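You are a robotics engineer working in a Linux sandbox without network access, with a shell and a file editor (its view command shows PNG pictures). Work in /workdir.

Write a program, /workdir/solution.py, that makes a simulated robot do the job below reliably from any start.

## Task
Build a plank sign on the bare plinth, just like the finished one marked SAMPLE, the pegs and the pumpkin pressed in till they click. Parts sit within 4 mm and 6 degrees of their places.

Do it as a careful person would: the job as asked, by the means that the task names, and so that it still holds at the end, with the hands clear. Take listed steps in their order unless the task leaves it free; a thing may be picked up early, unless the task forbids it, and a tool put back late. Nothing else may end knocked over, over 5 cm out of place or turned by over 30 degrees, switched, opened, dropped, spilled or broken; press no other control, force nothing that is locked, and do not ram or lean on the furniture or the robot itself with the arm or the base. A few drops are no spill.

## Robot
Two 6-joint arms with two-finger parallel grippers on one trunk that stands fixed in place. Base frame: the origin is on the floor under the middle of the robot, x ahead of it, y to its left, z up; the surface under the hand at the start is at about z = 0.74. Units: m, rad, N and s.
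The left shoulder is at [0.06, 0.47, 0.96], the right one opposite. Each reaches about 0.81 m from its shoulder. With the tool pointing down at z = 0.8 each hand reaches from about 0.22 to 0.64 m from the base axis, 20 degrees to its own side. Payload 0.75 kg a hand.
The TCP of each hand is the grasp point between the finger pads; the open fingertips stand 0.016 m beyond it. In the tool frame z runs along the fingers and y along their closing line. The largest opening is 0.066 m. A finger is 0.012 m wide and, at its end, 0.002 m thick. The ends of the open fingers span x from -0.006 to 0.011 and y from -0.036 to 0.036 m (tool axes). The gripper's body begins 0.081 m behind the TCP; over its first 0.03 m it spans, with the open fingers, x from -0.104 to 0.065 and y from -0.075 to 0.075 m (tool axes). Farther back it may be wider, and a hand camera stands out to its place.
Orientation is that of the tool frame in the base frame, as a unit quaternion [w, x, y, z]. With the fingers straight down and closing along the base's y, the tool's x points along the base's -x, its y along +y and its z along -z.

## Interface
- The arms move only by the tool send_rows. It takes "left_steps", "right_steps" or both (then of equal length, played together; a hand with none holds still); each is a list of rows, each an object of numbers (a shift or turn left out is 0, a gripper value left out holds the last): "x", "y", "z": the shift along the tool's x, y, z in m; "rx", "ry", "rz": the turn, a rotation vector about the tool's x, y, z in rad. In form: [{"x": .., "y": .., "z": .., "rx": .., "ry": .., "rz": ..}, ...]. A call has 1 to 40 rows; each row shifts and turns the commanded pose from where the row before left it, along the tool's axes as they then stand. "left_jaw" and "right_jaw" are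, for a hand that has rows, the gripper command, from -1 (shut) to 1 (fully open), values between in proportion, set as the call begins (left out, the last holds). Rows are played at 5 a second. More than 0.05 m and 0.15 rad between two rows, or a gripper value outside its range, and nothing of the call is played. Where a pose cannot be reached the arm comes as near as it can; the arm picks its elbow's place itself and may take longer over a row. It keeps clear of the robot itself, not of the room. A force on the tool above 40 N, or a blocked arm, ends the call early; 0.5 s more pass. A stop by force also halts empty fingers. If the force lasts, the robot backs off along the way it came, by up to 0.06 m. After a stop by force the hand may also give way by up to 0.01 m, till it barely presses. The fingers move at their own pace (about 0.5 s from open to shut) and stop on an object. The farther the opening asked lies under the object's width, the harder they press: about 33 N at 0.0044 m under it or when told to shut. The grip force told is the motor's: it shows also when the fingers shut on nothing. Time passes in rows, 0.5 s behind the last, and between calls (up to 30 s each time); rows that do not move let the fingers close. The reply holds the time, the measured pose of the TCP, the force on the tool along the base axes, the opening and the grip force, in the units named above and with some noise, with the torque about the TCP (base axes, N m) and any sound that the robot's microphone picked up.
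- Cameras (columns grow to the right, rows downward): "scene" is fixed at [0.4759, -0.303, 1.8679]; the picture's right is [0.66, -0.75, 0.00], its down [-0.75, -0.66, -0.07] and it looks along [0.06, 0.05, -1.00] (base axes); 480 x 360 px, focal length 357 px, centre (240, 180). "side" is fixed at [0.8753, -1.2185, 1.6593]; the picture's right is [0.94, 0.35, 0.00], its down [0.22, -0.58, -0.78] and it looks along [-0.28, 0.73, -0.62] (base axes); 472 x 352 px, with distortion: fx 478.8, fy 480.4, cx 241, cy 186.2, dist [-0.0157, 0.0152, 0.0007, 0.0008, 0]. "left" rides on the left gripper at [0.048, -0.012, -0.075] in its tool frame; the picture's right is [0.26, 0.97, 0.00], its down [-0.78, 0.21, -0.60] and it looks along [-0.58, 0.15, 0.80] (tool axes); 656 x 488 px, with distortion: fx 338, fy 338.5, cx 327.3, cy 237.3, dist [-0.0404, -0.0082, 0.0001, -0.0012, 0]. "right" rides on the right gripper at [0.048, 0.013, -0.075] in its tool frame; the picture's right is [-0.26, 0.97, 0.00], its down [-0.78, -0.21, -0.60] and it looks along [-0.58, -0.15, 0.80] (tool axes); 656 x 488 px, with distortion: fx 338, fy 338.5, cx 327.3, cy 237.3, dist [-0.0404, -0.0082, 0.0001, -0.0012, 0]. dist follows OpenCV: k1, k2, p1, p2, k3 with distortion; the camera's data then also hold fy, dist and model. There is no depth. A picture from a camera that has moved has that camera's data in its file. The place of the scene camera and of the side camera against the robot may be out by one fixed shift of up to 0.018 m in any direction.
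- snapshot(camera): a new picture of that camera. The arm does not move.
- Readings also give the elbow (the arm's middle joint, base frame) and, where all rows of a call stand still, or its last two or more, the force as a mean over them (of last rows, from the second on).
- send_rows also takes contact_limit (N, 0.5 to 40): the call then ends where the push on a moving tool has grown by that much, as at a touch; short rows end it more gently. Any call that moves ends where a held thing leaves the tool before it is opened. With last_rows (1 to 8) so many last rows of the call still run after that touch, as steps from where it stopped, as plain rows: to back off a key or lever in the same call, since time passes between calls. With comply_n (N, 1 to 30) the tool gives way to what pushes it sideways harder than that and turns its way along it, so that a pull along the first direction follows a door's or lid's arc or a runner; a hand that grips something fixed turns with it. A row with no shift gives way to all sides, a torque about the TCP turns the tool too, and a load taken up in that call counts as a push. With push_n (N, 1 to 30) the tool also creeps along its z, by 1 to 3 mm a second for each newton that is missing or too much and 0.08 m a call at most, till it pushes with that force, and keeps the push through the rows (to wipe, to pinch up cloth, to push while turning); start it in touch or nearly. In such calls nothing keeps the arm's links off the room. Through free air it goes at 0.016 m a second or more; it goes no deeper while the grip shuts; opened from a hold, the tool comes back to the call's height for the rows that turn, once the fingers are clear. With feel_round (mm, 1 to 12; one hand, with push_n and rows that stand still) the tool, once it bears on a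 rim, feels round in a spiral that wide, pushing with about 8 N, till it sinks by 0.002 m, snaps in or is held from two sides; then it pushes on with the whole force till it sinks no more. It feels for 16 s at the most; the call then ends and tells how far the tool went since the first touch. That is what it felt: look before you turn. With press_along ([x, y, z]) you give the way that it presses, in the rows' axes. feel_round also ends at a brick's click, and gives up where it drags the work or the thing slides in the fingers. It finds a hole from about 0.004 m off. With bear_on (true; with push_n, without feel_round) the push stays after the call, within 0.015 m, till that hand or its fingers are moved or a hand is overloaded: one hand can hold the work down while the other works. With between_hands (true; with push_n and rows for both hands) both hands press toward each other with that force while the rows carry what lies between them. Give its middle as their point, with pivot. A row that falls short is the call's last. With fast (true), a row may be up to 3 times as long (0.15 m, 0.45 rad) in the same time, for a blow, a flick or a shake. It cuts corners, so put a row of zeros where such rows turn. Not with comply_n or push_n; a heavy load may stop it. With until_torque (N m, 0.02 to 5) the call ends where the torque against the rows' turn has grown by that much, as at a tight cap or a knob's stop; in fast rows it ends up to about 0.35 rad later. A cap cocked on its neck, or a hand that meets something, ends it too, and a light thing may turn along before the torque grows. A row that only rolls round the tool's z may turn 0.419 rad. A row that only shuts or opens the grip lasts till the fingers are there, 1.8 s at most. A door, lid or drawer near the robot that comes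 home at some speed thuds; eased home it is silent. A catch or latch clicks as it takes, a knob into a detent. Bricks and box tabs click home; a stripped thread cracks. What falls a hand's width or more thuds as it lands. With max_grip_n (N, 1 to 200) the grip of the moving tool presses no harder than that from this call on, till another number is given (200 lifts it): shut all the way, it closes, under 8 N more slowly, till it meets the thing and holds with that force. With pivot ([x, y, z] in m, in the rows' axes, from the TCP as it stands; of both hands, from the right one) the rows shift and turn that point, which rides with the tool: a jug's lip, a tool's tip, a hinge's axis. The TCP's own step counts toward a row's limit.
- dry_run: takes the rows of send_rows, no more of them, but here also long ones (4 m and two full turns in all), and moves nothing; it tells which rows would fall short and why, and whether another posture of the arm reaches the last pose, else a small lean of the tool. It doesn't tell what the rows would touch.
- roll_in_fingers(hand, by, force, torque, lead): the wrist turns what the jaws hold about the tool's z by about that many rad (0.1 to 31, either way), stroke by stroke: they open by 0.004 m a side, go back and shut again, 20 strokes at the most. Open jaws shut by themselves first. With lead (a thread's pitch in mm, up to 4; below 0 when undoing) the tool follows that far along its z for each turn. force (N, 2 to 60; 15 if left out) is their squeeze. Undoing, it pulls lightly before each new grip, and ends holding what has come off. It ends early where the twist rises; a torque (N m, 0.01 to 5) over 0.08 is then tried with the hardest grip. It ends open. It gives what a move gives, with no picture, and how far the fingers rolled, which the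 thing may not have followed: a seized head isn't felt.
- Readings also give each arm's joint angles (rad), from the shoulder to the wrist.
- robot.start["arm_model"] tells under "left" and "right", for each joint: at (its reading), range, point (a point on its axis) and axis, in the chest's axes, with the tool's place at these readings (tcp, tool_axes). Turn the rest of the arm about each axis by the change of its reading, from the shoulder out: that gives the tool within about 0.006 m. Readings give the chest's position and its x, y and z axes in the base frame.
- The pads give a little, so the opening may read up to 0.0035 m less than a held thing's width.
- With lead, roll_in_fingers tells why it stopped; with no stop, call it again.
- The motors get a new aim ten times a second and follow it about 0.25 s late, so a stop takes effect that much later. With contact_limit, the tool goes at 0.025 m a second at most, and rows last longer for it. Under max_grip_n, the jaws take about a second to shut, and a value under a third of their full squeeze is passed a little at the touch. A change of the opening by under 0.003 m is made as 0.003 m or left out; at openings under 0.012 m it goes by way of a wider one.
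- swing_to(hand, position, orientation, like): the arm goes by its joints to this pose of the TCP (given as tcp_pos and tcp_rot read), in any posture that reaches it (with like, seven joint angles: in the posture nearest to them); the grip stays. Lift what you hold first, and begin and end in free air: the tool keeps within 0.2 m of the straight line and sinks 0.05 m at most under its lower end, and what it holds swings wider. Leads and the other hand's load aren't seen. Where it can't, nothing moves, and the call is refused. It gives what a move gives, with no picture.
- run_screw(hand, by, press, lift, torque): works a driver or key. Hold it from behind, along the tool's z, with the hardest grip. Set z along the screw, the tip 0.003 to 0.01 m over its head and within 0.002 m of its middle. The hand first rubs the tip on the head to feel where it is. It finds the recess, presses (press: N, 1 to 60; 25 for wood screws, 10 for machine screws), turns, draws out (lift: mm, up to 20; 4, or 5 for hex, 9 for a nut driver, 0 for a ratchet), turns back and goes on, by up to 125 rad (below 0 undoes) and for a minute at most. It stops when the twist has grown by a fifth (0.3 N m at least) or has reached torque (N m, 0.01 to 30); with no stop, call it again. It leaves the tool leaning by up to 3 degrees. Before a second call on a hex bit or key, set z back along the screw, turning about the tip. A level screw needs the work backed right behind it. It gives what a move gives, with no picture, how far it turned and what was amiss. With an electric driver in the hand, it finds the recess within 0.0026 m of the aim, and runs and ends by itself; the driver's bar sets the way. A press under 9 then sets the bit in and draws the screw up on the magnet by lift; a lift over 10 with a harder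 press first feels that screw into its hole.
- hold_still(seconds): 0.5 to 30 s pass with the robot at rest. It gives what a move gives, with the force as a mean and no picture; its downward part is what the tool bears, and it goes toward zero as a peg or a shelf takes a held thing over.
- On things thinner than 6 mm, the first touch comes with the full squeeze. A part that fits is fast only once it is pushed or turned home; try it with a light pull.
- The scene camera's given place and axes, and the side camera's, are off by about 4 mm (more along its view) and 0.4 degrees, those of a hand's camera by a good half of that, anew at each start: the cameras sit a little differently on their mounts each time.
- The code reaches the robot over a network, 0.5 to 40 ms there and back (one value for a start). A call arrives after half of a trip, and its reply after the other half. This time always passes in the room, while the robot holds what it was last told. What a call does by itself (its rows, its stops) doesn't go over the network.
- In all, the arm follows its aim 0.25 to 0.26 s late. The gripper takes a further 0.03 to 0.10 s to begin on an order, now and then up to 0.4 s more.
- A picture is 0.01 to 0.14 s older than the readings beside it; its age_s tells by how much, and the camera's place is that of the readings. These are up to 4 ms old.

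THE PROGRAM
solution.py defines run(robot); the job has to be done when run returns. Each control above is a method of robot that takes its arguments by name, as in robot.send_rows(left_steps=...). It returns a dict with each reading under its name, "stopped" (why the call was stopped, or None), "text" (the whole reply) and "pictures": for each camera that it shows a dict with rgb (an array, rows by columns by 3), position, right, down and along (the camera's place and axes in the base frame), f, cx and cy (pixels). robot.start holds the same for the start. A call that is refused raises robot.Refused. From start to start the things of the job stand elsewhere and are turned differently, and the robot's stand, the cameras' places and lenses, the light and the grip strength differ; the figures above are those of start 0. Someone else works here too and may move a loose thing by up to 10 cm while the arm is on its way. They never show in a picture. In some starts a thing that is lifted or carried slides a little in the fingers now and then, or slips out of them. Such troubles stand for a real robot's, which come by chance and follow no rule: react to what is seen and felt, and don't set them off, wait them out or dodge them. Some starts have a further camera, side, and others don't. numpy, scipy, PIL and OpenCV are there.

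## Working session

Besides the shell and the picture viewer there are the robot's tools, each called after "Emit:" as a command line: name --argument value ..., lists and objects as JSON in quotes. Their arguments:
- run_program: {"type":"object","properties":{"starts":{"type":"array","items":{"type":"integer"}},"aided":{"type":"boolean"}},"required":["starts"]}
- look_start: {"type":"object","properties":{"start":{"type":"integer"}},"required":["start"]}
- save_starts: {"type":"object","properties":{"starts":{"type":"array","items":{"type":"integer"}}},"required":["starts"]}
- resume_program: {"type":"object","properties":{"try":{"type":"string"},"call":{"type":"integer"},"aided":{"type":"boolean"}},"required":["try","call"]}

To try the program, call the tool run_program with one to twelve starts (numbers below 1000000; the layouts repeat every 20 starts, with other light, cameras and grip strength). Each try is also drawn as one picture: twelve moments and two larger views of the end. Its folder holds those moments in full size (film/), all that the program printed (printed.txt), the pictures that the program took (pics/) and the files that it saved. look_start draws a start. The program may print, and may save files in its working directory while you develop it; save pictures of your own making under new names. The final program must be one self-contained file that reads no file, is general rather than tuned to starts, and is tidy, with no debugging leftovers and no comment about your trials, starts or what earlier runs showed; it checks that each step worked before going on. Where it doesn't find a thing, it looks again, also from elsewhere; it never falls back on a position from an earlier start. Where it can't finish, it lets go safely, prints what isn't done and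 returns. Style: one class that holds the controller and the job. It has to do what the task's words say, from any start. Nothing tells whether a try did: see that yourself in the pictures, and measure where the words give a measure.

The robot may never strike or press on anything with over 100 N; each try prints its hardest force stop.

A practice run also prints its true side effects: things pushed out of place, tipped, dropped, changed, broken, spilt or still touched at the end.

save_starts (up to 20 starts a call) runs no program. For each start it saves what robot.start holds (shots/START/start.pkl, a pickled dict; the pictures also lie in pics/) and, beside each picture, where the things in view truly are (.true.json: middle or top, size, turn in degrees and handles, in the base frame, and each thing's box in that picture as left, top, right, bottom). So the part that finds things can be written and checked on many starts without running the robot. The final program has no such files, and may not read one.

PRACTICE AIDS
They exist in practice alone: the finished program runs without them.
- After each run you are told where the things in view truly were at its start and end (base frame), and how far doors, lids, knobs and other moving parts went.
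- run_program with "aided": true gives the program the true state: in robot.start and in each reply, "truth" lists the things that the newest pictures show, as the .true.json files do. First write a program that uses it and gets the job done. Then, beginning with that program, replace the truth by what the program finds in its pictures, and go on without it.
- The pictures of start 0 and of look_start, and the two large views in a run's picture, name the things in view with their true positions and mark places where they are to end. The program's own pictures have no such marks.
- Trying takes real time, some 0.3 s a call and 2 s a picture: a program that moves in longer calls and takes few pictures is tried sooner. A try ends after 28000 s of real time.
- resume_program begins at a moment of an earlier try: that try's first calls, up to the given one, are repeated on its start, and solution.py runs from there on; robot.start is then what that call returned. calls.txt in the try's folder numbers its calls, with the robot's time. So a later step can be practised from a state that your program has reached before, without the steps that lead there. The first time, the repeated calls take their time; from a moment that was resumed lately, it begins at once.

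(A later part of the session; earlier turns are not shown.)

```bash
cd /workdir && cat src/h_planning.py src/i_handling.py
```

```text
    # ------------------------------------------------------------ planning

    def task(self, thing, site=None):
        """The poses in the sign that a part may take, with the plinth where it is or at a site.

        The part begins to go in from `rise` over its goal, and is let go `sink` over it at most.
        """
        site, rise, sink = self.where(self.plinth) if site is None else site, 0.012, 0
        if thing.name == "post":
            places, rise = [SOCKETS[[post is thing for post in self.posts].index(True)]], rise + TENON
        elif thing.name == "plank":
            level = [plank is thing for plank in self.planks].index(True)
            places, depth = [plank_place(level)], POST_TOP - level * PLANK_HIGH
            rise, sink = depth + 0.016, max(0, depth - 0.05)
        elif thing.form is RAIL:
            places = [shift(0, SOCKET_Y, RAIL_Z) @ turn(np.pi * axis) for axis in (0 * X, X, Y, Z)]
        else:
            holes = [(x, SOCKET_Y, RAIL_Z + RAIL_HALF) for x in (-PEG_X, PEG_X)]
            holes = holes if thing.form is PEG else [(*PUMPKIN_AT, PLINTH_TOP)]
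            places = [shift(hole - (thing.form.tip + thing.form.depth) * Z) @ turn(roll * Z)
                      for hole in holes for roll in degrees(180, 15)[1:]]
            rise = rise + thing.form.depth + 0.02 * (thing.form is PUMPKIN)
            sink = -0.001 - 0.002 * (thing.form is PUMPKIN)
        taken = [(inv(self.where(self.plinth)) @ self.where(other))[:3, 3]
                 for other in self.things if other.seated and other.form is thing.form and other is not thing]
        places = [T for T in places if all(np.linalg.norm(T[:3, 3] - at) > 0.02 for at in taken)]
        return Record(goals=site @ np.array(places), rise=rise, sink=sink, extra=0.0)

    def effort(self, hand, hold, poses, rise, sink=0):
        """How awkward it is to reach tool poses, to back off from them and to rise above them."""
        at, backed, above = (strain(self.solve(hand, T)) for T in (
            shift(0, 0, sink) @ poses, shift(0, 0, sink) @ poses @ hold.back, shift(0, 0, rise) @ poses))
        return at + above / 2 + backed / 4

    def fits_in(self, hand, hold, T, rise, planes, own, spare=0.0):
        """Whether the hand has room to take or leave a thing at tool pose T, and to lift it."""
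        everything = np.vstack([planes, own])
        checks = ((T, hold.gape, everything), (T @ hold.back, hold.gape, everything), (T, hold.width - 0.003, planes),
                  (shift(0, 0, rise / 2) @ T, hold.width, planes), (shift(0, 0, rise) @ T, hold.width, planes))
        return all(self.room(hand, self.solve(hand, U), near, opening, finger_planes=planes) > spare
                   for U, opening, near in checks)

    def lift_of(self, thing):
        if thing.name == "plank" and thing.parent is self.plinth:
            return TABLE + RAIL_Z + 0.01 - self.where(thing)[2, 3]
        return 0.055 if thing.form.pieces else 0.04

    def plan(self, thing, task, holds=None, start=None):
        """The best hand and grasp for moving a thing to one of a task's goals, or None."""
        start = self.where(thing) if start is None else start
        planes, lift = self.obstacles(but=[thing]), self.lift_of(thing)
        whim = 0.4 * max(0, thing.tries - 1)
        options = [(hold.costs + self.effort(hand, hold, start @ hold.ways, lift) + self.rng.uniform(0, whim),
                    hand, hold) for hand, hold in itertools.product(HANDS, holds or thing.form.grasps)]
        best, own = Record(cost=HOPELESS), planes_of([(thing.form, start)])
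        for takes, hand, hold in sorted(options, key=lambda option: option[0].min()):
            if takes.min() + np.min(task.extra) > best.cost - 0.1:
                break
            gives = self.giving(hand, hold, task)
            take = next((k for k in np.argsort(takes)[:12] if takes[k] + gives.min() < best.cost - 0.1
                         and self.fits_in(hand, hold, start @ hold.ways[k], lift, planes, own)), None)
            if take is not None:
                cost, goal = self.choose_goal(hand, thing, hold, task, planes, best.cost - takes[take])
                if goal is not None:
                    best = Record(cost=cost + takes[take], thing=thing, hand=hand, hold=hold, way=hold.ways[take],
                                  task=task, poses=[goal, shift(0, 0, task.rise) @ goal])
        return best if best.cost < HOPELESS else None

    def giving(self, hand, hold, task):
        return task.extra + self.effort(hand, hold, task.goals @ hold.T, task.rise, task.sink)

    def choose_goal(self, hand, thing, hold, task, planes, limit=HOPELESS, spare=0.0):
        """The cost and the pose of the easiest goal at which a hand with this grasp has room.

        A round part may turn in the fingers, so the palm should have room to spare;
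        a plank should not be left to slide far down its grooves.
        """
        costs, best = self.giving(hand, hold, task), (np.inf, None)
        for k in np.argsort(costs)[:25]:
            T, cost = shift(0, 0, task.sink) @ task.goals[k], costs[k]
            if cost < limit and thing.form.pieces:
                cost += 2 * np.exp(-max(0, gap(PALM, T @ hold.T, planes)) / 0.012)
            elif cost < limit and task.sink > FAR_SLIDE:
                cost += 0.5 * (gap(PALM, shift(0, 0, FAR_SLIDE) @ task.goals[k] @ hold.T, planes) < 0.007)
            if cost < limit and self.fits_in(hand, hold, T @ hold.T, task.rise - task.sink, planes,
                                             planes_of([(thing.form, T)]), spare):
                best, limit = (cost, task.goals[k]), cost - 0.1
        return best

    @staticmethod
    def clearance(placed, form, rest, states, table=1):
        """How far a thing that rests at each (x, y, yaw) is, seen from above, from all that is placed."""
        def cell(points):
            return (points[..., :2] - MAP_CORNER) / CELL

        free = np.ones(MAP_SIZE, np.uint8) * table
        for other, T in placed:
            cv2.fillConvexPoly(free, cv2.convexHull(np.int32(cell(move(T, other.cloud)) + 0.5)), 0)
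        distance = np.minimum(cv2.distanceTransform(free, cv2.DIST_L2, 5), 100) * np.float32(CELL)
        points = move(rest, form.cloud)[:, :2]
        points = points[np.unique(np.round(points / 0.02), axis=0, return_index=True)[1]]
        corners = move(rest, np.vstack([body.points for body in form.solids]))[:, :2]
        points = np.vstack([points, corners[ConvexHull(corners).vertices]]) @ (1, 1j)
        at = np.exp(1j * states[:, 2:]) * points + states[:, :1] + 1j * states[:, 1:2]
        return sample(distance, cell(np.stack([at.real, at.imag], -1))).min(1)

    def fixed(self):
        return self.placed([self.post_rack, self.plank_rack, self.sample]) + [(PLATFORM, np.eye(4))]

    def loose(self):
        return [thing for thing in self.present() if not thing.seated and thing.parent is None
                and not among(thing, (self.post_rack, self.plank_rack, self.sample, self.plinth))]

    def ease(self, things, places, sites):
        """What it takes, obstacles apart, to bring each of some like parts to each place at each site."""
        chance = np.full((len(things), len(places), len(sites)), 1e-30)
        starts = np.array([self.where(thing) for thing in things])[:, None]
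        for hand, hold in itertools.product(HANDS, things[0].form.grasps):
            takes = (hold.costs + self.effort(hand, hold, starts @ hold.ways, 0.04)).min(1)
            if takes.min() < 4:
                gives = 1.7 * strain(self.solve(hand, sites @ (np.array(places) @ hold.T)[:, None]))
                chance += np.exp(-(takes[:, None, None] + gives) / 0.3)
        return -0.3 * np.log(chance)

    def site_costs(self, states):
        """How ill each (x, y, yaw) of the plinth suits the building."""
        sites = np.array([flat(*state) for state in states])
        posts = self.ease(self.posts, [shift(0, 0, 0.03) @ T for T in SOCKETS], sites)
        planks = self.ease(self.planks, [shift(0, SOCKET_Y, RAIL_Z + 0.012)], sites)
        beside = self.clearance(self.placed(self.planks + self.posts), BOARD, np.eye(4), states)
        posts = np.minimum(posts[0, 0] + posts[1, 1], posts[0, 1] + posts[1, 0])
        tools = sites @ np.array([pointing((*PUMPKIN_AT, 0.043), heading, 0.8) for heading in (1.2, 1.6, 2.0)])[:, None]
        front = np.min([strain(self.solve(hand, tools)) for hand in HANDS], 0)
        front += np.exp((0.24 - tools[..., 0, 3] + 0.13 * tools[..., 0, 2]) / 0.02)
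        far = np.max([np.linalg.norm(states[:, :2] - arm.shoulder[:2, 3], axis=1) for arm in self.arms.values()], 0)
        return 0.4 * (posts + np.minimum(planks, 3.5).sum((0, 1)) / 2 + np.minimum(front.min(0), 3) / 1.5
                      + np.exp((0.085 - beside) / 0.02) + np.exp((far - 0.74) / 0.04))

    def plinth_way(self):
        """Poses that lead the plinth over the table to a good site, clear of racks and the sample."""
        T = self.where(self.plinth)
        axes = [now + step * np.arange(np.ceil((low - now) / step), np.floor((high - now) / step) + 1)
                for now, step, low, high in ((T[0, 3], 0.015, 0.23, 0.8), (T[1, 3], 0.015, -0.42, 0.42))]
        axes.append(yaw_of(T) + np.radians(7.5) * np.arange(-16, 17))
        grid = np.stack(np.meshgrid(*axes, indexing="ij"), -1)
        states = grid.reshape(-1, 3)
        first = np.linalg.norm(states - (*T[:2, 3], yaw_of(T)), axis=1).argmin()
        hard = self.clearance(self.fixed(), PLINTH, np.eye(4), states)
        toll = 1 + 6 * np.exp(-hard / 0.012) + np.where(hard < min(0.009, hard[first] - 0.002), 1e3, 0)
        for thing in self.loose():
            toll += 0.6 * (self.clearance(self.placed([thing]), PLINTH, np.eye(4), states) < 0.02)
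        index, moves, size = np.arange(len(states)).reshape(grid.shape[:3]), [], grid.shape[:3]
        for step in list(itertools.product((-1, 0, 1), repeat=3))[14:]:
            a, b = (index[tuple(slice(max(0, way * k), n + min(0, way * k)) for k, n in zip(step, size))].ravel()
                    for way in (1, -1))
            moves.append((a, b, np.linalg.norm(np.multiply(step, (0.015, 0.015, 0.022))) * (toll[a] + toll[b]) / 2))
        a, b, length = map(np.concatenate, zip(*moves))
        cost, before = dijkstra(csr_matrix((length, (a, b)), (len(states),) * 2), False, first, True)
        ends = np.flatnonzero((cost < 5) & (states[:, 0] < 0.52) & (np.abs(states[:, 1]) < 0.25)
                              & (index.ravel() % 2 == 0))
        ends = np.r_[first, ends]
        cost = cost[ends] + self.site_costs(states[ends]) + 0.3 * np.exp(-hard[ends] / 0.012) + 0.25 * (ends != first)
        way = [ends[cost.argmin()]]
        while way[-1] != first:
            way.append(before[way[-1]])
        way = states[way[::-1]]
        way[1:-1] = (way[:-2] + way[1:-1] + way[2:]) / 3
        return [flat(*state) for state in way]

    def plan_drag(self, way):
        """The hand and grasp that take the plinth farthest along its way, or None."""
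        options, planes = [], self.obstacles(but=[self.plinth])
        for hand, hold in itertools.product(HANDS, PLINTH.grasps):
            whim = self.plinth.tries * (8 * (1 + hold.T[2, 2]) + self.rng.uniform())
            for T, cost in zip(hold.ways, hold.costs):
                efforts = self.effort(hand, hold, np.array(way) @ T, 0.0)
                count = np.argmin(np.r_[efforts < 4, False])
                if count > 1:
                    options.append((cost + whim + efforts[:count].max() / 2, count, hand, hold, T))

        def worth(option):
            return option[0] + 3 * (1 - option[1] / len(way)) + (option[1] < len(way))

        best = None
        for cost, count, hand, hold, T in sorted(options, key=worth)[:60]:
            if best and worth((cost, count)) >= worth(best):
                break
            if self.fits_in(hand, hold, way[0] @ T, 0.0, planes, planes_of([(PLINTH, way[0])])):
                clear = [self.room(hand, self.solve(hand, U @ T), planes, hold.gape) > 0.003 for U in way[:count]]
                option = cost, np.argmin(clear + [False]), hand, hold, T
                if option[1] > 1 and (best is None or worth(option) < worth(best)):
                    best = option
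        return best and Record(thing=self.plinth, poses=way[1:best[1]], hand=best[2], hold=best[3], way=best[4])

    def plan_rack(self):
        """A short pull on the plank rack, by one of its planks, if that brings a far plank within reach; or None."""
        rack, *racked = self.family(self.plank_rack)
        T = self.where(rack)
        steps = np.array([0 * X] + [far * turn(way * Z)[:3, 0]
                                    for way in degrees(180, 15) for far in (0.025, RACK_PULL)])
        starts = np.array([[shift(step) @ self.where(plank) for plank in racked] for step in steps])[:, :, None]
        costs = np.min([(hold.costs + self.effort(hand, hold, starts @ hold.ways, 0.04)).min(2)
                        for hand, hold in itertools.product(HANDS, PLANK.grasps)], 0).max(1)
        others = self.placed(self.present(but=[rack] + racked)) + [(PLATFORM, np.eye(4))]
        room = self.clearance(others, PLANK_RACK, np.eye(4), (*T[:2, 3], yaw_of(T)) + steps)
        best = np.where(room > min(0.01, room[0] - 0.002), costs, np.inf).argmin()
        if costs[0] < FAR_PLANK or costs[best] > costs[0] - 0.4:
            return None
        plank = max(racked, key=lambda plank: self.middle(plank) @ steps[best])
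        return self.plan(plank, Record(goals=shift(steps[best]) @ self.where(plank)[None], rise=0, sink=0, extra=0.0))

    def onward(self, thing, places, site):
        """What it would take to set a part in from each of some like places, with the plinth at a site."""
        costs, task, options = np.full(len(places), BLOCKED), self.task(thing, site), []
        planes = self.obstacles(but=self.loose() + [thing, self.plinth])
        for hand, hold in itertools.product(HANDS, thing.form.grasps):
            ways = [T for T in [hold.T, turn(np.pi * Z) @ hold.T][:1 + bool(thing.form.pieces)]
                    if (places[0] @ T)[2, 2] < -0.6]
            give = self.giving(hand, hold, task).min() if ways else np.inf
            if give < 4:
                takes = hold.costs.min() + np.min([self.effort(hand, hold, places @ T, self.lift_of(thing))
                                                   for T in ways], 0)
                options.append((give, takes, hand, hold))
        for give, takes, hand, hold in sorted(options, key=lambda option: option[0] + option[1].min()):
            if (give + takes < np.minimum(costs, costs.min() + 2) - 0.3).any():
                costs = np.minimum(costs, takes + self.choose_goal(hand, thing, hold, task, planes, 4)[0])
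        return costs

    def attitude(self, thing):
        """How a part would rest on the table if it kept its present tilt."""
        return grounded(thing.form, pose(self.where(thing)[:3, :3]))
< truncated lines 233-393 >
...eer(hand, [end], 0.004, 0, (-2 * Z, hold.pinch))
            self.steer(hand, [self.tool(hand) @ hold.back], 0.008)
            thing.known, thing.home = False, None
            self.need(thing)

    def park(self, thing, way, limit=None):
        """Moves a part off the plinth's way, or to where it can go on from at less than a cost."""
        if thing.form.pieces:
            self.rake(thing)
        task, holds = self.parking(thing, way, self.attitude(thing) if thing.name == "post" else None), None
        if thing.form.pieces:
            self.rename(thing, turn(np.arctan2(*self.where(thing)[2, 1::-1]) * Z))
            holds, task.sink = rough_grasps(thing.form, self.where(thing)), 0.003
        task.extra[task.extra > (limit or HOPELESS)] = np.inf
        for _ in range(8):
            plan = self.plan(thing, task, holds)
            if plan is None:
                break
            if limit is None or self.plan(thing, self.task(thing), start=plan.poses[0]):
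                self.pick(plan)
                return self.lay_down(thing, task)
            task.extra[np.abs(task.goals - plan.poses[0])[:, :3].max((1, 2)) < 0.05] = np.inf
            task.extra[np.linalg.norm((task.goals - plan.poses[0])[:, :3, 3], axis=1) < 0.07] += 0.5
        raise Blocked(f"the {thing.name} can't be moved to a better place")

    def lay_down(self, thing, task=None):
        """Lays a held part on the table, as a task has it or else in any way that the grasp allows."""
        def tasks():
            if task:
                yield task
            for rest in thing.form.rests[:1] + [self.attitude(thing)]:
                yield self.parking(thing, [self.where(self.plinth)], rest, sink=0.015)

        goal = next((goal for goal in (self.hover(thing, each) for each in tasks()) if goal is not None), None)
        if goal is None:
            raise Trouble(f"there is no place to lay the {thing.name} down")
        low = self.lowest(thing, goal, 0.015)
        self.align(thing, shift(0, 0, 0.008) @ low, within=0.003, tries=2)
        self.guide(thing, [low], force=1, tremble=0)
        self.release(thing, goal, TUMBLE if thing.form.pieces else NUDGE / 3)

    def set_down(self, thing):
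        """Lowers a held part straight down as far as there is room, and lets go."""
        hand, T = thing.parent, self.where(thing)
        planes, load = self.obstacles(but=[thing], arm=OTHER[hand]), (thing.form, thing.value)
        for _ in range(80):
            if self.room(hand, self.posture_for(thing, shift(0, 0, -0.005) @ T), planes, load=load) > 0:
                T = shift(0, 0, -0.005) @ T
        self.attempt(self.guide, thing, [T], 0.01)
        self.release(thing, T, TUMBLE)

    def drag(self, way):
        """Pulls the plinth by a socket's wall along as much of its way as one grasp allows."""
        plan = self.plan_drag(way)
        if plan is None:
            raise Trouble("no hand can pull the plinth")
        hand = plan.hand
        self.plinth.tries += 1
        self.take_hold(plan)
        inside = inv(self.tool(hand)) @ self.where(self.plinth)
        self.steer(hand, [T @ inv(inside) for T in plan.poses], 0.01, push=(-2 * Z, plan.hold.pinch))
        self.plinth.tries = 0
        T = self.tool(hand) @ inside
        self.put(self.plinth, flat(*T[:2, 3], yaw_of(T)), (0.006, 0.006, 0.0002, 0.001, 0.001, 0.06))
        self.let_go(hand, plan.hold)
        if not self.confirm(self.plinth, hand):
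            self.lose(self.plinth)

    def draw_rack(self):
        """Pulls the plank rack a little closer, once, if a plank in it is hard to reach."""
        self.need(self.plank_rack)
        plan = not self.rack_drawn and self.plan_rack()
        if plan:
            step = shift((plan.poses[0] - self.where(plan.thing))[:3, 3])
            self.take_hold(plan)
            self.rack_drawn = True
            self.steer(plan.hand, [step @ self.tool(plan.hand)], 0.004, push=(-4 * Z, plan.hold.pinch))
            self.put(self.plank_rack, step @ self.where(self.plank_rack), (0.006, 0.006, 0.0002, 0.001, 0.001, 0.05))
            self.let_go(plan.hand, plan.hold)
            if not self.confirm(self.plank_rack, plan.hand):
                self.lose(self.plank_rack)

    # ------------------------------------------------------------ setting parts in

    def watch(self, thing, partners, points, goal, within):
        """Measures points of a held part against the things they go into, with the other hand's camera."""
        hand, view, seen = thing.parent, None, [False] * (1 + len(partners))
        self.doubt(thing, SLIP, self.tool(hand))
        start = self.where(thing)
        avoid = [self.posture_for(thing, T) for T in (start, between(start, goal, 0.5), goal)]

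        def drift():
            return np.vstack([self.drift(thing, partner, point)[:2] for partner, point in zip(partners, points)])

        for _ in range(3):
            view = self.look(OTHER[hand], [thing] + partners, move(start, np.mean(points, 0)), (0.17, 0.23, 0.3, 0.4),
                             avoid=avoid, unlike=view, drift=drift()) or view
            seen = [before or view and other.fits for before, other in zip(seen, [thing] + partners)]
            if all(seen) and self.scatter(drift()) < within:
                break
        for other, fitted in zip(partners, seen[1:]):
            if not fitted and not self.confirm(other, OTHER[hand]) and other.fits is False:
                self.lose(other)
        if not seen[0]:
            raise Trouble(f"the {thing.name} can't be made out in the hand")

    def glance(self, thing, base):
        """Measures a held part anew, with the other hand's camera as it stands."""
        self.doubt(thing, (SLIP + thing.form.roll) / 5, self.tool(thing.parent))
        for other in [base] + [self.rail] * 2 * (thing.form is PEG):
            self.doubt(other, NUDGE / 20, self.where(other))
        self.study(self.snap(OTHER[thing.parent]))

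    def line_up(self, thing, T, within):
        """Brings a long part to a pose, again if it is seen to have slid in the fingers."""
        for _ in range(3):
            self.align(thing, T, within=within, lever=0.08)
            before = self.where(thing)
            self.glance(thing, self.plinth)
            if thing.fits is False:
                break
            if np.linalg.norm(untwist(inv(before) @ self.where(thing)) * (1, 1, 1, 0.02, 0.1, 0.1)) < 0.0015:
                return
        raise Trouble(f"the {thing.name} doesn't keep still in the hand")

    def tap(self, thing, top, point, tight):
        """Comes down with a point of a held part on where its hole should be, and follows it as it sinks."""
        def sunk():
            return -self.miss(thing, top, point)[2]

        if thing.form.pieces:
            self.guide(thing, [shift(0, 0, 0.005) @ top, shift(0, 0, -0.006) @ top], 0.002, tremble=0)
            for force in (3, 6, 9):
                if sunk() > 0.0075 or force > 3 and sunk() < 0.001 and not tight:
                    break
                self.guide(thing, [shift(0, 0, -sunk() - 0.003) @ top], 0.002, force, point)
        else:
            self.guide(thing, [shift(0, 0, 0.005) @ top, top], 0.002, tremble=0)
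            self.guide(thing, [top], 0.002, 3.5, point, tremble=0)
            if 0.0015 < sunk() < 0.004:
                self.guide(thing, [shift(0, 0, -0.002) @ self.where(thing)], 0.002, 3.5, point, tremble=4)

    def tap_in(self, thing, base, goal, point, depth, enough):
        """Taps a point of a part on its hole till it sinks deep enough, each time nearer to where the hole is seen.

        If that doesn't find the hole, the taps spread round it, with a look from other sides now and then.
        Returns the goal where it went in.
        """
        aim, place = np.zeros(3), inv(self.where(base)) @ goal
        self.align(thing, shift(0, 0, depth + 0.008) @ goal, point, within=0.0015, tries=2)
        for count in range(14):
            if count % 5 == 4:
                self.guide(thing, [shift(aim + (depth + 0.005) * Z) @ goal], 0.002, tremble=0)
                self.watch(thing, [base], [point], goal, 0)
                goal = self.where(base) @ place
            self.tap(thing, shift(aim + depth * Z) @ goal, point, tight=base.form is POST)
            self.glance(thing, base)
            goal = self.where(base) @ place
            miss = self.miss(thing, goal, point)
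            if miss[2] < depth - enough:
                return shift(miss * (0.7, 0.7, 0)) @ goal
            spread = 0.0009 * np.sqrt(max(0, count - 1)) * np.array([np.cos(2.4 * count), np.sin(2.4 * count), 0])
            aim = np.clip(aim - 0.4 * (miss - spread) * (1, 1, 0), -0.005, 0.005)
        raise Trouble(f"the {thing.name} doesn't find its hole")

    def seat_post(self, post, goal):
        place = inv(self.where(self.plinth)) @ goal
        self.watch(post, [self.plinth], [-TENON * Z], goal, 0.0006)
        goal = self.tap_in(post, self.plinth, self.where(self.plinth) @ place, -TENON * Z, TENON, 0.004)
        self.guide(post, [goal], 0.004, 2, -TENON * Z, tremble=4)
        self.guide(post, [goal], tremble=0)
        self.glance(post, self.plinth)
        if self.miss(post, goal)[2] > 0.009:
            raise Trouble("the post hasn't sunk into its socket")
        self.release(post, self.where(self.plinth) @ place, (0.0004, 0.0004, 0.002, 0.01, 0.01, 0.02), self.plinth)

    def bridge(self, goal, x):
        """A goal moved to lie centred between two points, one at x in each post's top."""
        ends = [move(self.where(post), (x, 0, POST_TOP)) for post in self.posts]
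        along = (ends[1] - ends[0]) * (1, 1, 0)
        aside = (np.mean(ends, 0) - goal[:3, 3]) * (1, 1, 0)
        return shift(aside) @ turn(swing(goal[:3, 0], along * np.sign(along @ goal[:3, 0])), goal[:3, 3]) @ goal

    def seat_plank(self, plank, goal):
        """Dips one end into its groove, then the other, and lowers the plank as far as the hand can go."""
        place = inv(self.where(self.plinth)) @ goal
        depth = PLINTH_TOP + POST_TOP - place[2, 3]
        self.watch(plank, self.posts, [-PLANK_HALF * X, PLANK_HALF * X],
                   shift(0, 0, max(0, depth - 0.12)) @ goal, 0.0012)
        goal = self.bridge(self.where(self.plinth) @ place, 0)

        def dipped(end, inset, height):
            return goal @ shift(-end * inset, 0, depth + height) @ turn(0.07 * end * Y, end * PLANK_HALF * X)

        end = min((-1, 1), key=lambda end: strain(self.posture_for(plank, dipped(end, 0, 0.004))))
        self.line_up(plank, dipped(end, 0.0035, 0.006), 0.0015)
        self.guide(plank, [dipped(end, 0.0035, -0.008), dipped(end, -0.002, -0.008),
                           goal @ shift(0.002 * end, 0, depth - 0.012), goal @ shift(0, 0, depth - 0.025)], 0.003)
        if self.miss(plank, goal)[2] > depth - 0.018:
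            raise Trouble("the plank missed its grooves")
        self.guide(plank, [self.lowest(plank, goal, depth - 0.025)], 0.008)
        plank.form = PLANK
        self.release(plank, goal, (0.001, 0.0005, 0.001, 0.01, 0.005, 0.004), self.plinth)

    def seat_rail(self, rail, goal):
        place = inv(self.where(self.plinth)) @ goal
        self.watch(rail, self.posts, [move(inv(goal), self.middle(post)) * X for post in self.posts], goal, 0.0009)
        goal = self.bridge(self.where(self.plinth) @ place, POST_HOLE)
        self.line_up(rail, shift(0, 0, 0.006) @ goal, 0.001)
        self.guide(rail, [goal], 0.002, tremble=0)
        self.guide(rail, [goal], 0.002, 1, tremble=0)
        self.release(rail, goal, (0.0015, 0.0015, 0.0005, 0.005, 0.003, 0.015), self.plinth)

    def seat_knob(self, thing, goal):
        """Leads a peg's or the pumpkin's tip into each hole on its way, and presses it home.

        Once it stands in the first hole it is let go there in any case: wedged in a post, a peg would draw that out.
        """
        shaft, tip = thing.form.depth, thing.form.tip * Z
        holes = [(self.plinth, (*PUMPKIN_AT, PLINTH_TOP), shaft, 0.007)]
        if thing.form is PEG:
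            post = min(self.posts, key=lambda post: np.linalg.norm(self.middle(post) - goal[:3, 3]))
            end = np.sign(move(inv(self.where(self.rail)), goal[:3, 3])[0])
            holes = [(self.rail, (end * PEG_X, 0, 0), shaft, 0.007),
                     (post, (POST_HOLE, 0, POST_TOP), shaft - 2 * RAIL_HALF, 0.002)]
        self.watch(thing, [hole[0] for hole in holes], [tip] * len(holes), goal, 0.0007)
        if self.held_goal(thing, Record(**{**vars(self.task(thing)), "goals": goal[None]})) is None:
            raise Trouble(f"the fingers have no room with the {thing.name} as it is held")
        self.sounds.clear()
        for base, hole, depth, enough in holes:
            goal = shift((move(self.where(base), hole) - goal[:3, 3]) * (1, 1, 0)) @ goal
            try:
                goal = self.tap_in(thing, base, goal, tip, depth, enough)
            except Trouble:
                if base.form is not POST:
                    raise
                break
        else:
            for force in (4, 8, 12, 15):
                height = self.miss(thing, goal)[2]
                if not self.clicked() and height > -0.0005:
                    self.guide(thing, [shift(0, 0, max(0, height - 0.004)) @ goal], 0.003, force)
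        height = self.miss(thing, goal)[2]
        self.guide(thing, [shift(0, 0, height) @ goal], 0.003, 3, tremble=0)
        self.release(thing, goal if self.clicked() else shift(0, 0, max(height, 0.002)) @ goal, PLAY / 2, self.plinth)
        thing.seated = self.clicked()
        if not thing.seated:
            raise Trouble(f"the {thing.name} doesn't click")

    def clicked(self):
        return [sound for sound in self.sounds if sound in ("snap", "pop")][-1:] == ["snap"]

    def thumb(self, thing):
        """Presses with the fingertips on a peg or the pumpkin that stands in its hole; whether it clicked."""
        goals = self.where(thing) @ [turn(roll * Z) for roll in degrees(180, 15)]
        plan = self.plan(thing, Record(goals=goals, rise=0, sink=-0.003, extra=0.0), thumbs(thing.form))
        if plan is None:
            return False
        hand, tip, T = plan.hand, plan.hold.pinch, self.close_in(plan)
        seat = self.task(thing).goals[0, 2, 3]
        self.sounds.clear()
        for force in (3, 6, 9, 12, 15, 18, 21, 24):
            self.steer(hand, [T], 0.003, 8, (-force * Z, tip))
            T = shift(0, 0, (move(self.tool(hand), tip) - move(T, tip))[2]) @ T
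            if self.clicked() or move(T, tip)[2] < seat + thing.form.half_height - 0.004:
                break
        self.steer(hand, [T], 0.003, 0, (-2 * Z, tip))
        self.steer(hand, [T @ plan.hold.back], 0.01)
        height = seat if self.clicked() else max(seat, move(T, tip)[2] - thing.form.half_height - 0.002)
        self.put(thing, shift(0, 0, height - self.where(thing)[2, 3]) @ self.where(thing), PLAY / 2, self.plinth)
        return self.clicked()
```

```bash
cd /workdir && cat src/a_geometry.py src/b_shapes.py
```

```text
"""Builds the plank sign on the bare plinth with two soft arms and their cameras.

A Kalman filter holds the poses of all things and the errors of arms and cameras;
every picture updates it by fitting the things' edges. A small planner picks grasps,
viewpoints and paths from that estimate, and each step is checked before the next.
"""
import itertools
import re
from types import SimpleNamespace as Record

import cv2
import numpy as np
from scipy.optimize import linear_sum_assignment
from scipy.sparse import csr_matrix
from scipy.sparse.csgraph import dijkstra
from scipy.spatial import ConvexHull
from scipy.spatial.transform import Rotation

X, Y, Z = np.eye(3)
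HANDS = ("left", "right")
OTHER = {"left": "right", "right": "left"}
TABLE, OVERHANG = 0.74, 0.19
CELL, MAP_CORNER, MAP_SIZE = 0.004, (0, -0.8), (400, 260)
SLACK = np.array([0.0005] * 3 + [0.002] * 3)
NUDGE = np.array([0.01, 0.01, 0, 0, 0, 0.08])
PLAY = np.array([0.002, 0.002, 0.002, 0.02, 0.02, 0.03])
LEAN = np.array([0.002, 0.001, 0.0005, 0.05, 0.005, 0.005])
SLIP = np.array([0.003, 0.0003, 0.003, 0.005, 0.06, 0.005])
SLIDE = np.array([0.008, 0.0005, 0.008, 0.01, 0.2, 0.01])
ROLL = np.array([0, 0, 0, 0.06, 0, 0.06])
TUMBLE = np.array([0.004, 0.004, 0.005, 0.2, 0.2, 0.2])
RACK_PULL, FAR_PLANK, FAR_KNOB, FAR_SLIDE, TIPPED = 0.038, 2.9, 0.695, 0.075, 0.38
GOOD_FIT, FAIR_FIT, ROUGH, BLOCKED, HOPELESS = 0.7, 0.6, 0.0005, 8.0, 20


class Trouble(Exception):
    """A step didn't work."""


class Blocked(Trouble):
    """A step can't work as things stand."""


def among(thing, things):
    return any(thing is other for other in things)


# ---------------------------------------------------------------- rigid motions

def unit(v):
    v = np.asarray(v, float)
    return v / np.maximum(np.linalg.norm(v, axis=-1, keepdims=True), 1e-12)


def wrap(angle):
    return (angle + np.pi) % (2 * np.pi) - np.pi


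def pose(axes=None, place=(0, 0, 0)):
    T = np.eye(4)
    T[:3, 3] = place
    if axes is not None:
        T[:3, :3] = axes
    return T


def shift(*place):
    return pose(None, np.ravel(place))


def turn(vector, about=(0, 0, 0)):
    R = cv2.Rodrigues(np.asarray(vector, float))[0]
    return pose(R, about - R @ about)


def flat(x, y, yaw, z=TABLE):
    return shift(x, y, z) @ turn(yaw * Z)


def yaw_of(T):
    return np.arctan2(T[1, 0], T[0, 0])


def inv(T):
    return pose(T[:3, :3].T, -T[:3, :3].T @ T[:3, 3])


def move(T, points):
    return np.asarray(points) @ T[:3, :3].T + T[:3, 3]


def twist(v):
    return shift(v[:3]) @ turn(v[3:])


def untwist(T):
    return np.r_[T[:3, 3], Rotation.from_matrix(T[:3, :3]).as_rotvec()]


def between(A, B, part):
    return A @ twist(untwist(inv(A) @ B) * part)


def swing(a, b):
    """The shortest turn, as a rotation vector, from direction a to direction b."""
    axis = np.cross(a, b)
    return unit(axis) * np.arctan2(np.linalg.norm(axis), a @ b)


def adjoint(T):
    R, (x, y, z) = T[:3, :3], T[:3, 3]
    A = np.zeros((6, 6))
    A[:3, :3] = A[3:, 3:] = R
    A[:3, 3:] = np.array([[0, -z, y], [z, 0, -x], [-y, x, 0]]) @ R
    return A


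# ---------------------------------------------------------------- arm kinematics

UPPER_ARM, CRANK, FOREARM, WRIST = np.hypot(0.3, 0.06), np.arctan2(0.06, 0.3), 0.3, 0.1997
FLANGE = turn(np.pi / 2 * Y) @ shift(0, 0, WRIST)
LOWEST = np.array([-2.6, -1.5, 0.42, -2.9, 0.22, -2.95])
HIGHEST = np.array([2.6, 1.212, 2.7, 2.9, 2.0, 2.95])
AIM_RANGE = np.array([[-3.04, -1.8, 0.36, -3.04, 0.1, -3.04], [3.04, 1.22, 3.09, 3.04, 2.18, 3.04]])
STIFFNESS = np.array([180, 170, 290, 70, 110, 25])


def links(q):
    """The frames behind each joint, and the tool's, from the shoulder."""
    waist = turn(q[0] * Z)
    upper = waist @ turn((q[1] + CRANK) * Y)
    fore = upper @ shift(0, 0, UPPER_ARM) @ turn((q[2] - CRANK - np.pi / 2) * Y)
    roll = fore @ shift(FOREARM, 0, 0) @ turn(q[3] * X)
    pitch = roll @ turn(q[4] * Y)
    spin = pitch @ turn(q[5] * X)
    return np.array([waist, upper, fore, roll, pitch, spin, spin @ FLANGE])


def screws(frames):
    """The twist about the origin that each joint makes, one column a joint."""
    axes = frames[np.arange(6), :3, [2, 1, 1, 0, 1, 0]]
    return np.vstack([np.cross(frames[:6, :3, 3], axes).T, axes.T])


def angles(T):
    """Joint angles, elbow up, for tool poses from the shoulder; the arm straight if too far."""
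    x, y, z = np.moveaxis(T[..., :3, 3] - T[..., :3, 2] * WRIST, -1, 0)
    cosine = (x * x + y * y + z * z - UPPER_ARM ** 2 - FOREARM ** 2) / (2 * UPPER_ARM * FOREARM)
    bend, waist = np.arccos(np.clip(cosine, -1, 1)), np.arctan2(y, x)
    lean = np.arctan2(np.hypot(x, y), z) - np.arctan2(FOREARM * np.sin(bend), UPPER_ARM + FOREARM * np.cos(bend))
    c, s, up, out = np.cos(waist), np.sin(waist), np.cos(lean + bend), np.sin(lean + bend)
    fore = np.stack([c * out, s * out, up, -s, c, 0 * c, -c * up, -s * up, out], -1)
    M = fore.reshape(fore.shape[:-1] + (3, 3)) @ T[..., :3, :3]
    return np.stack([waist, lean - CRANK, bend + CRANK, np.arctan2(M[..., 1, 2], -M[..., 2, 2]),
                     np.arccos(np.clip(M[..., 0, 2], -1, 1)), np.arctan2(M[..., 0, 1], -M[..., 0, 0])], -1)


def strain(q):
    """How awkward postures are: infinite beyond the joints' limits, small well within them."""
    room = np.minimum(q - LOWEST, HIGHEST - q)
    near = np.exp(-np.maximum(room, 0) / 0.17)
    return np.where((room > 0).all(-1), near @ (1, 1, 2, 1, 1, 1) + 4 * near[..., 1] ** 12, np.inf)


def friction(q):
    """How far from each joint its aim has to lie to bear the arm, and within what band of that it sticks."""
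    load = 23 * np.sin(q[1] + CRANK) + 13 * np.sin(q[1] + q[2]) + 2
    return np.array([[0, 1.5 - load, -5, 0, 0, 0], [2.5, 4.5 + 0.58 * abs(load), 8, 2, 2, 0]]) / 1000


def pointing(place, heading, tilt=0.0, roll=0.0):
    """A tool pose with the fingers down, then tilted toward the heading, then rolled."""
    return shift(place) @ turn(heading * Z) @ turn((np.pi - tilt) * Y) @ turn(roll * Z)


def spaced(path, pace):
    """The postures after the first, filled in so that each is one row from the one before."""
    found = []
    for a, b in zip(path, path[1:]):
        count = 1
        while True:
            steps = [a + (b - a) * k / count for k in range(count + 1)]
            tools = np.array([links(q)[6] for q in steps])
            shifts = np.linalg.norm(np.diff(tools[:, :3, 3], axis=0), axis=1)
            turns = np.linalg.norm(np.diff(tools[:, :3, :3], axis=0), axis=(1, 2)) / np.sqrt(2)
            excess = max(shifts.max() / 0.04, turns.max() / 0.12, np.abs(b - a).max() / count / 0.15) / pace
            if excess <= 1:
                break
            count = max(count + 1, int(count * excess))
        found += steps[1:]
    return found


# ---------------------------------------------------------------- shapes

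FACES, SHAFT = 14, 0.0053
# Tints against the table's, as warmth, lack of green and lightness (see tints).
DARK, TAN, CREAM = (0.74, 0.02, -0.18), (0.8, -0.16, -0.03), (0.3, -0.05, 0.12)
SHADE, ORANGE = (0.55, 0.0, -0.62), (1.45, 0.06, -0.12)


def solid(points, colour=None):
    """A convex body: its corners and its planes, padded to a fixed count."""
    points = np.asarray(points, float)
    planes = np.unique(np.round(ConvexHull(points).equations, 6) + 0.0, axis=0)
    planes = np.vstack([planes, np.tile([0, 0, 0, -9.0], (FACES - len(planes), 1))])
    return Record(points=points, planes=planes, colour=colour)


def box(xs, ys, zs, colour=None):
    return solid(list(itertools.product(xs, ys, zs)), colour)


def block(half_x, half_y, low, high, colour=None, x=0, y=0):
    return box((x - half_x, x + half_x), (y - half_y, y + half_y), (low, high), colour)


def drum(radius, low, high, colour):
    return solid([(x, y, z) for x, y in circle(radius * 0.92, 0, 0, 8) for z in (low, high)], colour)


def oblong(half_x, half_y, x=0, y=0):
    return [(x + i * half_x, y + j * half_y) for i, j in ((-1, -1), (1, -1), (1, 1), (-1, 1))]


def circle(radius, x, y, sides=10):
    radius /= np.cos(np.pi / sides)
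    steps = np.arange(sides) * 2 * np.pi / sides
    return list(zip(x + radius * np.cos(steps), y + radius * np.sin(steps)))


def rim(outline, z, facing=Z):
    """Edges, as (start, end, normal, normal), round an opening in a level face."""
    return [((*a, z), (*b, z), facing, facing) for a, b in zip(outline, outline[1:] + outline[:1])]


def prism(outline, low, high):
    pairs = list(zip(outline, outline[1:] + outline[:1]))
    sides = [unit([b[1] - a[1], a[0] - b[0], 0]) for a, b in pairs]
    edges = []
    for i, (a, b) in enumerate(pairs):
        edges += [((*a, high), (*b, high), Z, sides[i]), ((*a, low), (*b, low), -Z, sides[i]),
                  ((*a, low), (*a, high), sides[i - 1], sides[i])]
    return edges


def skin(body, spacing):
    """Points all over a body's surface."""
    found = [body.points]
    for a, b, c in body.points[ConvexHull(body.points).simplices]:
        n = int(max(np.linalg.norm([b - a, c - a, c - b], axis=1)) / spacing * 2) + 1
        i, j = np.triu_indices(n + 1)
        found.append(a + np.outer(i, b - a) / n + np.outer(j - i, c - a) / n)
    found = np.vstack(found)
    first = np.unique(np.round(found / spacing), axis=0, return_index=True)[1]
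    return found[np.union1d(first, np.arange(len(body.points)))]


def shape(solids, edges=(), pieces=(), spacing=0.012):
    """What a thing looks like: its sharp edges, or the round pieces it is made of."""
    beads = []
    for number, (a, b, first, second) in enumerate(np.array(edges, float)):
        count = int(np.linalg.norm(b - a) / 0.0015) + 1
        beads += [(*(a + (b - a) * (k + 0.5) / count), *(b - a) / count, *first, *second, number)
                  for k in range(count)]
    return Record(solids=solids, beads=np.array(beads), pieces=pieces, roll=0 * ROLL, rests=[np.eye(4)],
                  planes=np.array([body.planes for body in solids]),
                  cloud=np.vstack([skin(body, spacing) for body in solids]))


def knob(radius, half_height, shaft, stem, colour):
    """A pumpkin head on a pointed shaft, about the head's middle; seated, the head stays a little proud."""
    tip = -half_height - shaft
    arc, around = np.linspace(-np.pi / 2, np.pi / 2, 11), np.arange(28) * np.pi / 14
    head = zip(radius * (0.47 + 0.53 * np.cos(arc)), half_height * np.sin(arc))
    pin = zip([0.0011, SHAFT / 2, SHAFT / 2], [tip, tip + 0.007, 0])
    pieces = [np.array([(r * np.cos(a), r * np.sin(a), z) for r, z in line for a in around]) for line in (head, pin)]
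    solids = [drum(radius, -half_height, half_height, colour), drum(SHAFT / 2, tip, -half_height, TAN),
              drum(0.002, half_height, half_height + stem, SHADE)]
    made = shape(solids, pieces=pieces)
    made.radius, made.tip, made.half_height, made.roll = radius, tip, half_height, ROLL
    made.depth = shaft - 0.0012
    made.rests = [shift(0, 0, radius * 0.93) @ turn(-tilt * Y) for tilt in (1.47, 1)] + [shift(0, 0, -tip)]
    return made


PLINTH_TOP, SOCKET_X, SOCKET_Y, SOCKET_HALF = 0.026, 0.1, 0.022, 0.0095
POST_TOP, POST_HALF, TENON, TENON_HALF = 0.181, 0.013, 0.022, 0.009
PLANK_HALF, PLANK_HIGH, PLANKS = 0.095, 0.036, 5
RAIL_HALF, PEG_X, POST_HOLE, PUMPKIN_AT = 0.008, 0.104, -0.004, (0.085, -0.026)
RAIL_Z = PLINTH_TOP + POST_TOP + RAIL_HALF
MOUTH = [(0.013, -0.0072), (0.004, -0.0072), (0.004, 0.0072), (0.013, 0.0072)]

PLINTH = shape([block(0.135, 0.05, 0, PLINTH_TOP, DARK)]
               + [block(0.006, 0.006, 0.024, 0.025, SHADE, x, SOCKET_Y) for x in (-SOCKET_X, SOCKET_X)],
               prism(oblong(0.135, 0.05), 0, PLINTH_TOP) + rim(circle(0.0032, *PUMPKIN_AT), PLINTH_TOP)
               + [edge for x in (-SOCKET_X, SOCKET_X)
                  for edge in rim(oblong(SOCKET_HALF, SOCKET_HALF, x, SOCKET_Y), PLINTH_TOP)])
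PLAIN_POST = shape([block(POST_HALF, POST_HALF, 0, POST_TOP, DARK), block(TENON_HALF, TENON_HALF, -TENON, 0, TAN)],
                   prism(oblong(POST_HALF, POST_HALF), 0, POST_TOP))
POST = shape(PLAIN_POST.solids,
             prism(oblong(POST_HALF, POST_HALF), 0, POST_TOP)
             + prism(oblong(TENON_HALF, TENON_HALF), -TENON, -0.001)[1::3]
             + prism(oblong(TENON_HALF, TENON_HALF), -TENON, -0.001)[2::3]
             + rim(MOUTH, POST_TOP)[:3] + rim(circle(0.0032, POST_HOLE, 0), POST_TOP)
             + [((POST_HALF, y, 0), (POST_HALF, y, POST_TOP - 0.007), X, X) for y in (-0.0046, 0.0046)])
PLANK = shape([block(PLANK_HALF, 0.004, 0, PLANK_HIGH)],
              prism(oblong(PLANK_HALF, 0.004), 0, PLANK_HIGH))
RAIL = shape([block(0.125, 0.016, -RAIL_HALF, RAIL_HALF, DARK)],
             prism(oblong(0.125, 0.016), -RAIL_HALF, RAIL_HALF)
             + [edge for x in (-PEG_X, PEG_X) for up in (-1, 1)
                for edge in rim(circle(0.00375, x, 0), up * RAIL_HALF, up * Z)])
PEG = knob(0.0157, 0.0107, 0.0338, 0.007, CREAM)
PUMPKIN = knob(0.0227, 0.0155, 0.021, 0.01, ORANGE)
PLANK_SLOTS = [shift(0, 0.052 * (k - 2), 0.006) for k in range(PLANKS)]
PLANK_RACK = shape([block(0.105, 0.12, 0, 0.013, TAN)],
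                   prism(oblong(0.105, 0.12), 0, 0.013)
                   + [edge for slot in PLANK_SLOTS for edge in rim(oblong(0.0973, 0.005, y=slot[1, 3]), 0.013)])
POST_RACK = shape([block(0.1, 0.08, 0, 0.036, TAN)],
                  prism(oblong(0.1, 0.08), 0, 0.036)
                  + [edge for x in (-0.07, 0, 0.07) for edge in rim(circle(0.0035, x, -0.05), 0.036)])
SOCKETS = [shift(-SOCKET_X, SOCKET_Y, PLINTH_TOP), shift(SOCKET_X, SOCKET_Y, PLINTH_TOP) @ turn(np.pi * Z)]
POST_SLOTS = [shift(x, 0.05, 0.036) for x in (-0.045, 0.045)]
SAMPLE = shape([block(0.135, 0.05, 0, PLINTH_TOP, DARK),
                block(0.125, 0.016, RAIL_Z - RAIL_HALF, RAIL_Z + RAIL_HALF, DARK, y=SOCKET_Y),
                block(0.088, 0.004, PLINTH_TOP, RAIL_Z, y=SOCKET_Y),
                block(0.019, 0.019, PLINTH_TOP, 0.065, ORANGE, *PUMPKIN_AT)]
               + [block(POST_HALF, POST_HALF, PLINTH_TOP, RAIL_Z, DARK, x, SOCKET_Y)
                  for x in (-SOCKET_X, SOCKET_X)]
               + [block(0.013, 0.013, RAIL_Z + RAIL_HALF, 0.248, CREAM, x, SOCKET_Y) for x in (-PEG_X, PEG_X)],
               prism(oblong(0.135, 0.05), 0, PLINTH_TOP)
               + prism(oblong(0.125, 0.016, y=SOCKET_Y), RAIL_Z - RAIL_HALF, RAIL_Z + RAIL_HALF)
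               + [edge for x in (-SOCKET_X, SOCKET_X) for edge in
                  prism(oblong(POST_HALF, POST_HALF, x, SOCKET_Y), PLINTH_TOP, RAIL_Z - RAIL_HALF)[2::3]])


def plank_place(level):
    return shift(0, SOCKET_Y, PLINTH_TOP + level * PLANK_HIGH)


def grounded(form, T):
    """A pose lowered or raised till the shape touches the ground."""
    return shift(0, 0, -move(T, form.cloud)[:, 2].min()) @ T


for bar, over in ((PLAIN_POST, Y), (POST, Y), (PLANK, X), (RAIL, X)):
    bar.rests = [grounded(bar, turn(angle * over)) for angle in (0, np.pi / 2)]
FACE_UP, FACE_DOWN = (Record(**{**vars(PLANK), "rests": [grounded(PLANK, turn(angle * X))]})
                      for angle in (-np.pi / 2, np.pi / 2))

OPENING, SPARE, EMPTY = 0.066, 0.014, 0.0015
FINGER = shape([solid([(x, y, 0.016) for x in (-0.003, 0.0105) for y in (0, 0.0025)]
                      + [(x, y, -0.045) for x in (-0.031, 0.023) for y in (0, 0.029)]),
                box((-0.031, 0.023), (0, 0.035), (-0.08, -0.045))], spacing=0.005)
PALM = shape([box((-0.037, 0.027), (-0.075, 0.075), (-0.098, -0.076)),
              box((0.03, 0.066), (-0.026, 0.026), (-0.1, -0.073)),
              box((-0.115, -0.037), (-0.027, 0.027), (-0.14, -0.095)),
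              box((-0.037, 0.035), (-0.036, 0.036), (-0.225, -0.098))], spacing=0.01)
LOWER_LINK = shape([box((-FOREARM - 0.03, 0.025), (-0.036, 0.036), (-0.036, 0.036))])
UPPER_LINK = shape([box((-0.07, 0.03), (-0.045, 0.045), (-0.12, UPPER_ARM + 0.03))])
PLATFORM = shape([box((-0.4, OVERHANG), (-0.9, 0.9), (0.775, 0.84))], spacing=1)
ROOM = shape([box((-0.4, 1.5), (-1.2, 1.2), (0.5, TABLE))] + PLATFORM.solids, spacing=1)
BOARD = shape([block(SOCKET_X + POST_HALF, POST_HALF, 0, RAIL_Z, y=SOCKET_Y)], spacing=0.02)
MIRROR = np.diag([1.0, -1, 1, 1])


def planes_of(placed):
    """The planes, in the base frame, of shapes given with their poses."""
    return np.vstack([form.planes @ inv(T) for form, T in placed])


def heights(points, planes):
    """How far each point lies over each plane of each body."""
    rows = np.float32(planes.reshape(-1, 4))
    return (np.float32(points) @ rows[:, :3].T + rows[:, 3]).reshape(len(points), -1, FACES)


def gap(form, T, planes):
    """How near a shape comes to any of the bodies, up to 0.1 m."""
    points = move(T, form.cloud)
    middle = (points.min(0) + points.max(0)) / 2
    near = heights(middle[None], planes)[0].max(1) < np.linalg.norm(np.ptp(points, axis=0)) / 2 + 0.06
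    return min(0.1, heights(points, planes[near]).max(2).min()) if near.any() else 0.1


def grasp(point, closing, approach, tilt, depth, width, cost):
    """A tool pose that pinches a point, depth behind the fingertips, tilted about the closing line.

    Its ways are the tool poses, each with a cost, from which shutting the fingers leads to it.
    """
    axes = turn(tilt * closing)[:3, :3] @ np.c_[np.cross(closing, approach), closing, approach]
    pinch = np.array([0.0035, 0, 0.016 - depth])
    T = pose(axes, point) @ shift(-pinch)
    return Record(T=T, pinch=pinch, width=width, gape=np.clip(width + SPARE, 0.028, OPENING),
                  ways=T[None], costs=np.array([cost]))


def degrees(limit, step):
    return np.radians(np.arange(-limit, limit + 1, step))


def grasps(form):
    """The ways to take hold of a thing, in its own frame."""
    both, found = (1, -1), []
    if form.pieces:
        for tilt, depth in itertools.product(degrees(140, 10), (0.0105, 0.008, 0.0055)):
            found.append(grasp(0.002 * abs(np.sin(tilt)) * Z, Y, -Z, tilt, depth, 2 * form.radius,
                               0.9 * abs(tilt) + 0.15 * (tilt < 0) + 1.25 - 120 * depth))
    elif form is POST:
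        for closing, tilt, height in itertools.product((Y, -Y, X, -X), degrees(90, 15), (0.166, 0.125, 0.085)):
            for depth, cost in ((0.016, 0), (0.006, 1.5))[:1 + (abs(tilt) > 0.7)]:
                found.append(grasp(height * Z, closing, -Z, tilt, depth, 2 * POST_HALF,
                                   cost + 0.3 * abs(closing[0]) + 4 * height))
    elif form is PLANK:
        for side, tilt, x in itertools.product(both, degrees(30, 10), (0, -0.015, 0.015, -0.03, 0.03)):
            found.append(grasp((x, 0, 0.026), side * Y, -Z, tilt, 0.01, 0.008, 1.5 * abs(tilt) + 20 * abs(x)))
    elif form is FACE_UP or form is FACE_DOWN:
        for side, tilt, x in itertools.product(both, degrees(50, 10), (0, -0.03, 0.03)):
            found.append(grasp((x, 0, PLANK_HIGH / 2), side * Z, -form.rests[0][2, :3], tilt,
                               (0.0012 - 0.0068 * abs(np.sin(tilt))) / np.cos(tilt), PLANK_HIGH,
                               abs(tilt) + 10 * abs(x)))
    elif form is RAIL:
        for side, up, tilt, x in itertools.product(both, both, degrees(45, 15), (0, -0.03, 0.03, -0.08, 0.08)):
            for closing, approach, width in ((Y, Z, 0.032), (Z, Y, 0.016)):
                found.append(grasp((x, 0, 0), side * closing, up * approach, tilt, 0.0035 - 0.004 * abs(tilt), width,
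                                   0.7 * abs(tilt) + 500 * x * x))
    elif form is PLINTH:
        for end, side, tilt in itertools.product(both, both, degrees(40, 10)):
            for closing, wall in ((end * X, 0.135 - SOCKET_X - SOCKET_HALF), (Y, 0.05 - SOCKET_Y - SOCKET_HALF)):
                point = np.array([end * SOCKET_X, SOCKET_Y, PLINTH_TOP - 0.002]) + closing * (SOCKET_HALF + wall / 2)
                point -= turn(tilt * side * closing)[:3, 2] * (0.007, 0.007, 0)
                found.append(grasp(point, side * closing, -Z, tilt, 0.005 - 0.005 * abs(tilt), wall, 1.5 * abs(tilt)))
    skews = degrees(0 if form is POST else 32, 4)
    for hold in found:
        points = move(inv(hold.T), form.cloud)
        hold.back = shift(0, 0, min(-0.04, points[np.abs(points[:, 0]) < 0.025, 2].min() - 0.022))
        if form.pieces:
            hold.ways = np.array([turn(roll * Z) @ hold.T for roll in degrees(180, 10)[1:]])
        else:
            hold.ways = np.array([hold.T @ turn(skew * X, hold.pinch) for skew in skews])
            hold.costs = hold.costs + 4 * np.abs(skews)
    return found


def rough_grasps(form, T):
    """Ways to take a peg or the pumpkin at T, good enough to lay it down elsewhere."""
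    found = []
    for heading, tilt in itertools.product(degrees(180, 10)[1:], np.radians([-30, -15, 0, 15, 30, 40, 46, 50, 54])):
        axes = pointing(0 * Z, heading, tilt)[:3, :3]
        _, level, approach = axes.T @ T[:3, :3]
        for depth in (0.009, 0.005, 0.001) if abs(level[2]) < 0.83 else ():
            found.append(grasp(0 * Z, level, approach, 0, depth * form.radius / PEG.radius, 2 * form.radius,
                               3 * level[2] ** 2 + 1.2 - 120 * depth + abs(tilt) / 2))
            found[-1].back = shift((0.022 + 1.3 * form.radius) * axes[2])
    return found


def rakes(form, T, heading):
    """Ways to lay the fingers on a peg or the pumpkin at T, their tips some way beyond its top."""
    found, tip = [], np.array([0.011, 0, 0.016])
    for tilt, beyond in itertools.product(np.radians([40, 45, 50, 55]), (0, 0.3, 0.6, 0.9)):
        over = turn(heading * Z)[:3, :3] @ (beyond, 0, 1 - 0.35 * beyond) * form.radius + 0.002 * Z
        tool = pointing(T[:3, 3] + over, heading, tilt) @ shift(-tip)
        found.append(Record(T=inv(T) @ tool, pinch=tip, width=0.012, gape=0.012, back=shift(0.04 * tool[2, :3]),
                            ways=(inv(T) @ tool)[None], costs=np.array([5 * (1 - beyond) ** 2]),
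                            stroke=(2 * beyond + 0.4) * form.radius))
    return found


def thumbs(form):
    """Ways to set both fingertips on the head of a standing peg or pumpkin, astride its stem."""
    found = []
    for tilt in degrees(50, 10):
        tip = np.array([0.00375 + 0.00675 * np.clip(5 * tilt, -1, 1), 0, 0.016])
        T = pointing((form.half_height + 0.003) * Z, 0, tilt) @ shift(-tip)
        found.append(Record(T=T, pinch=tip, width=0.012, gape=0.012, back=shift(0.04 * T[2, :3]),
                            costs=np.array([abs(tilt)]),
                            ways=np.array([turn(roll * Z) @ T for roll in degrees(180, 10)[1:]])))
    return found


for graspable in (PEG, PUMPKIN, POST, PLANK, FACE_UP, FACE_DOWN, RAIL, PLINTH):
    graspable.grasps = grasps(graspable)
PLAIN_POST.grasps = POST.grasps
```

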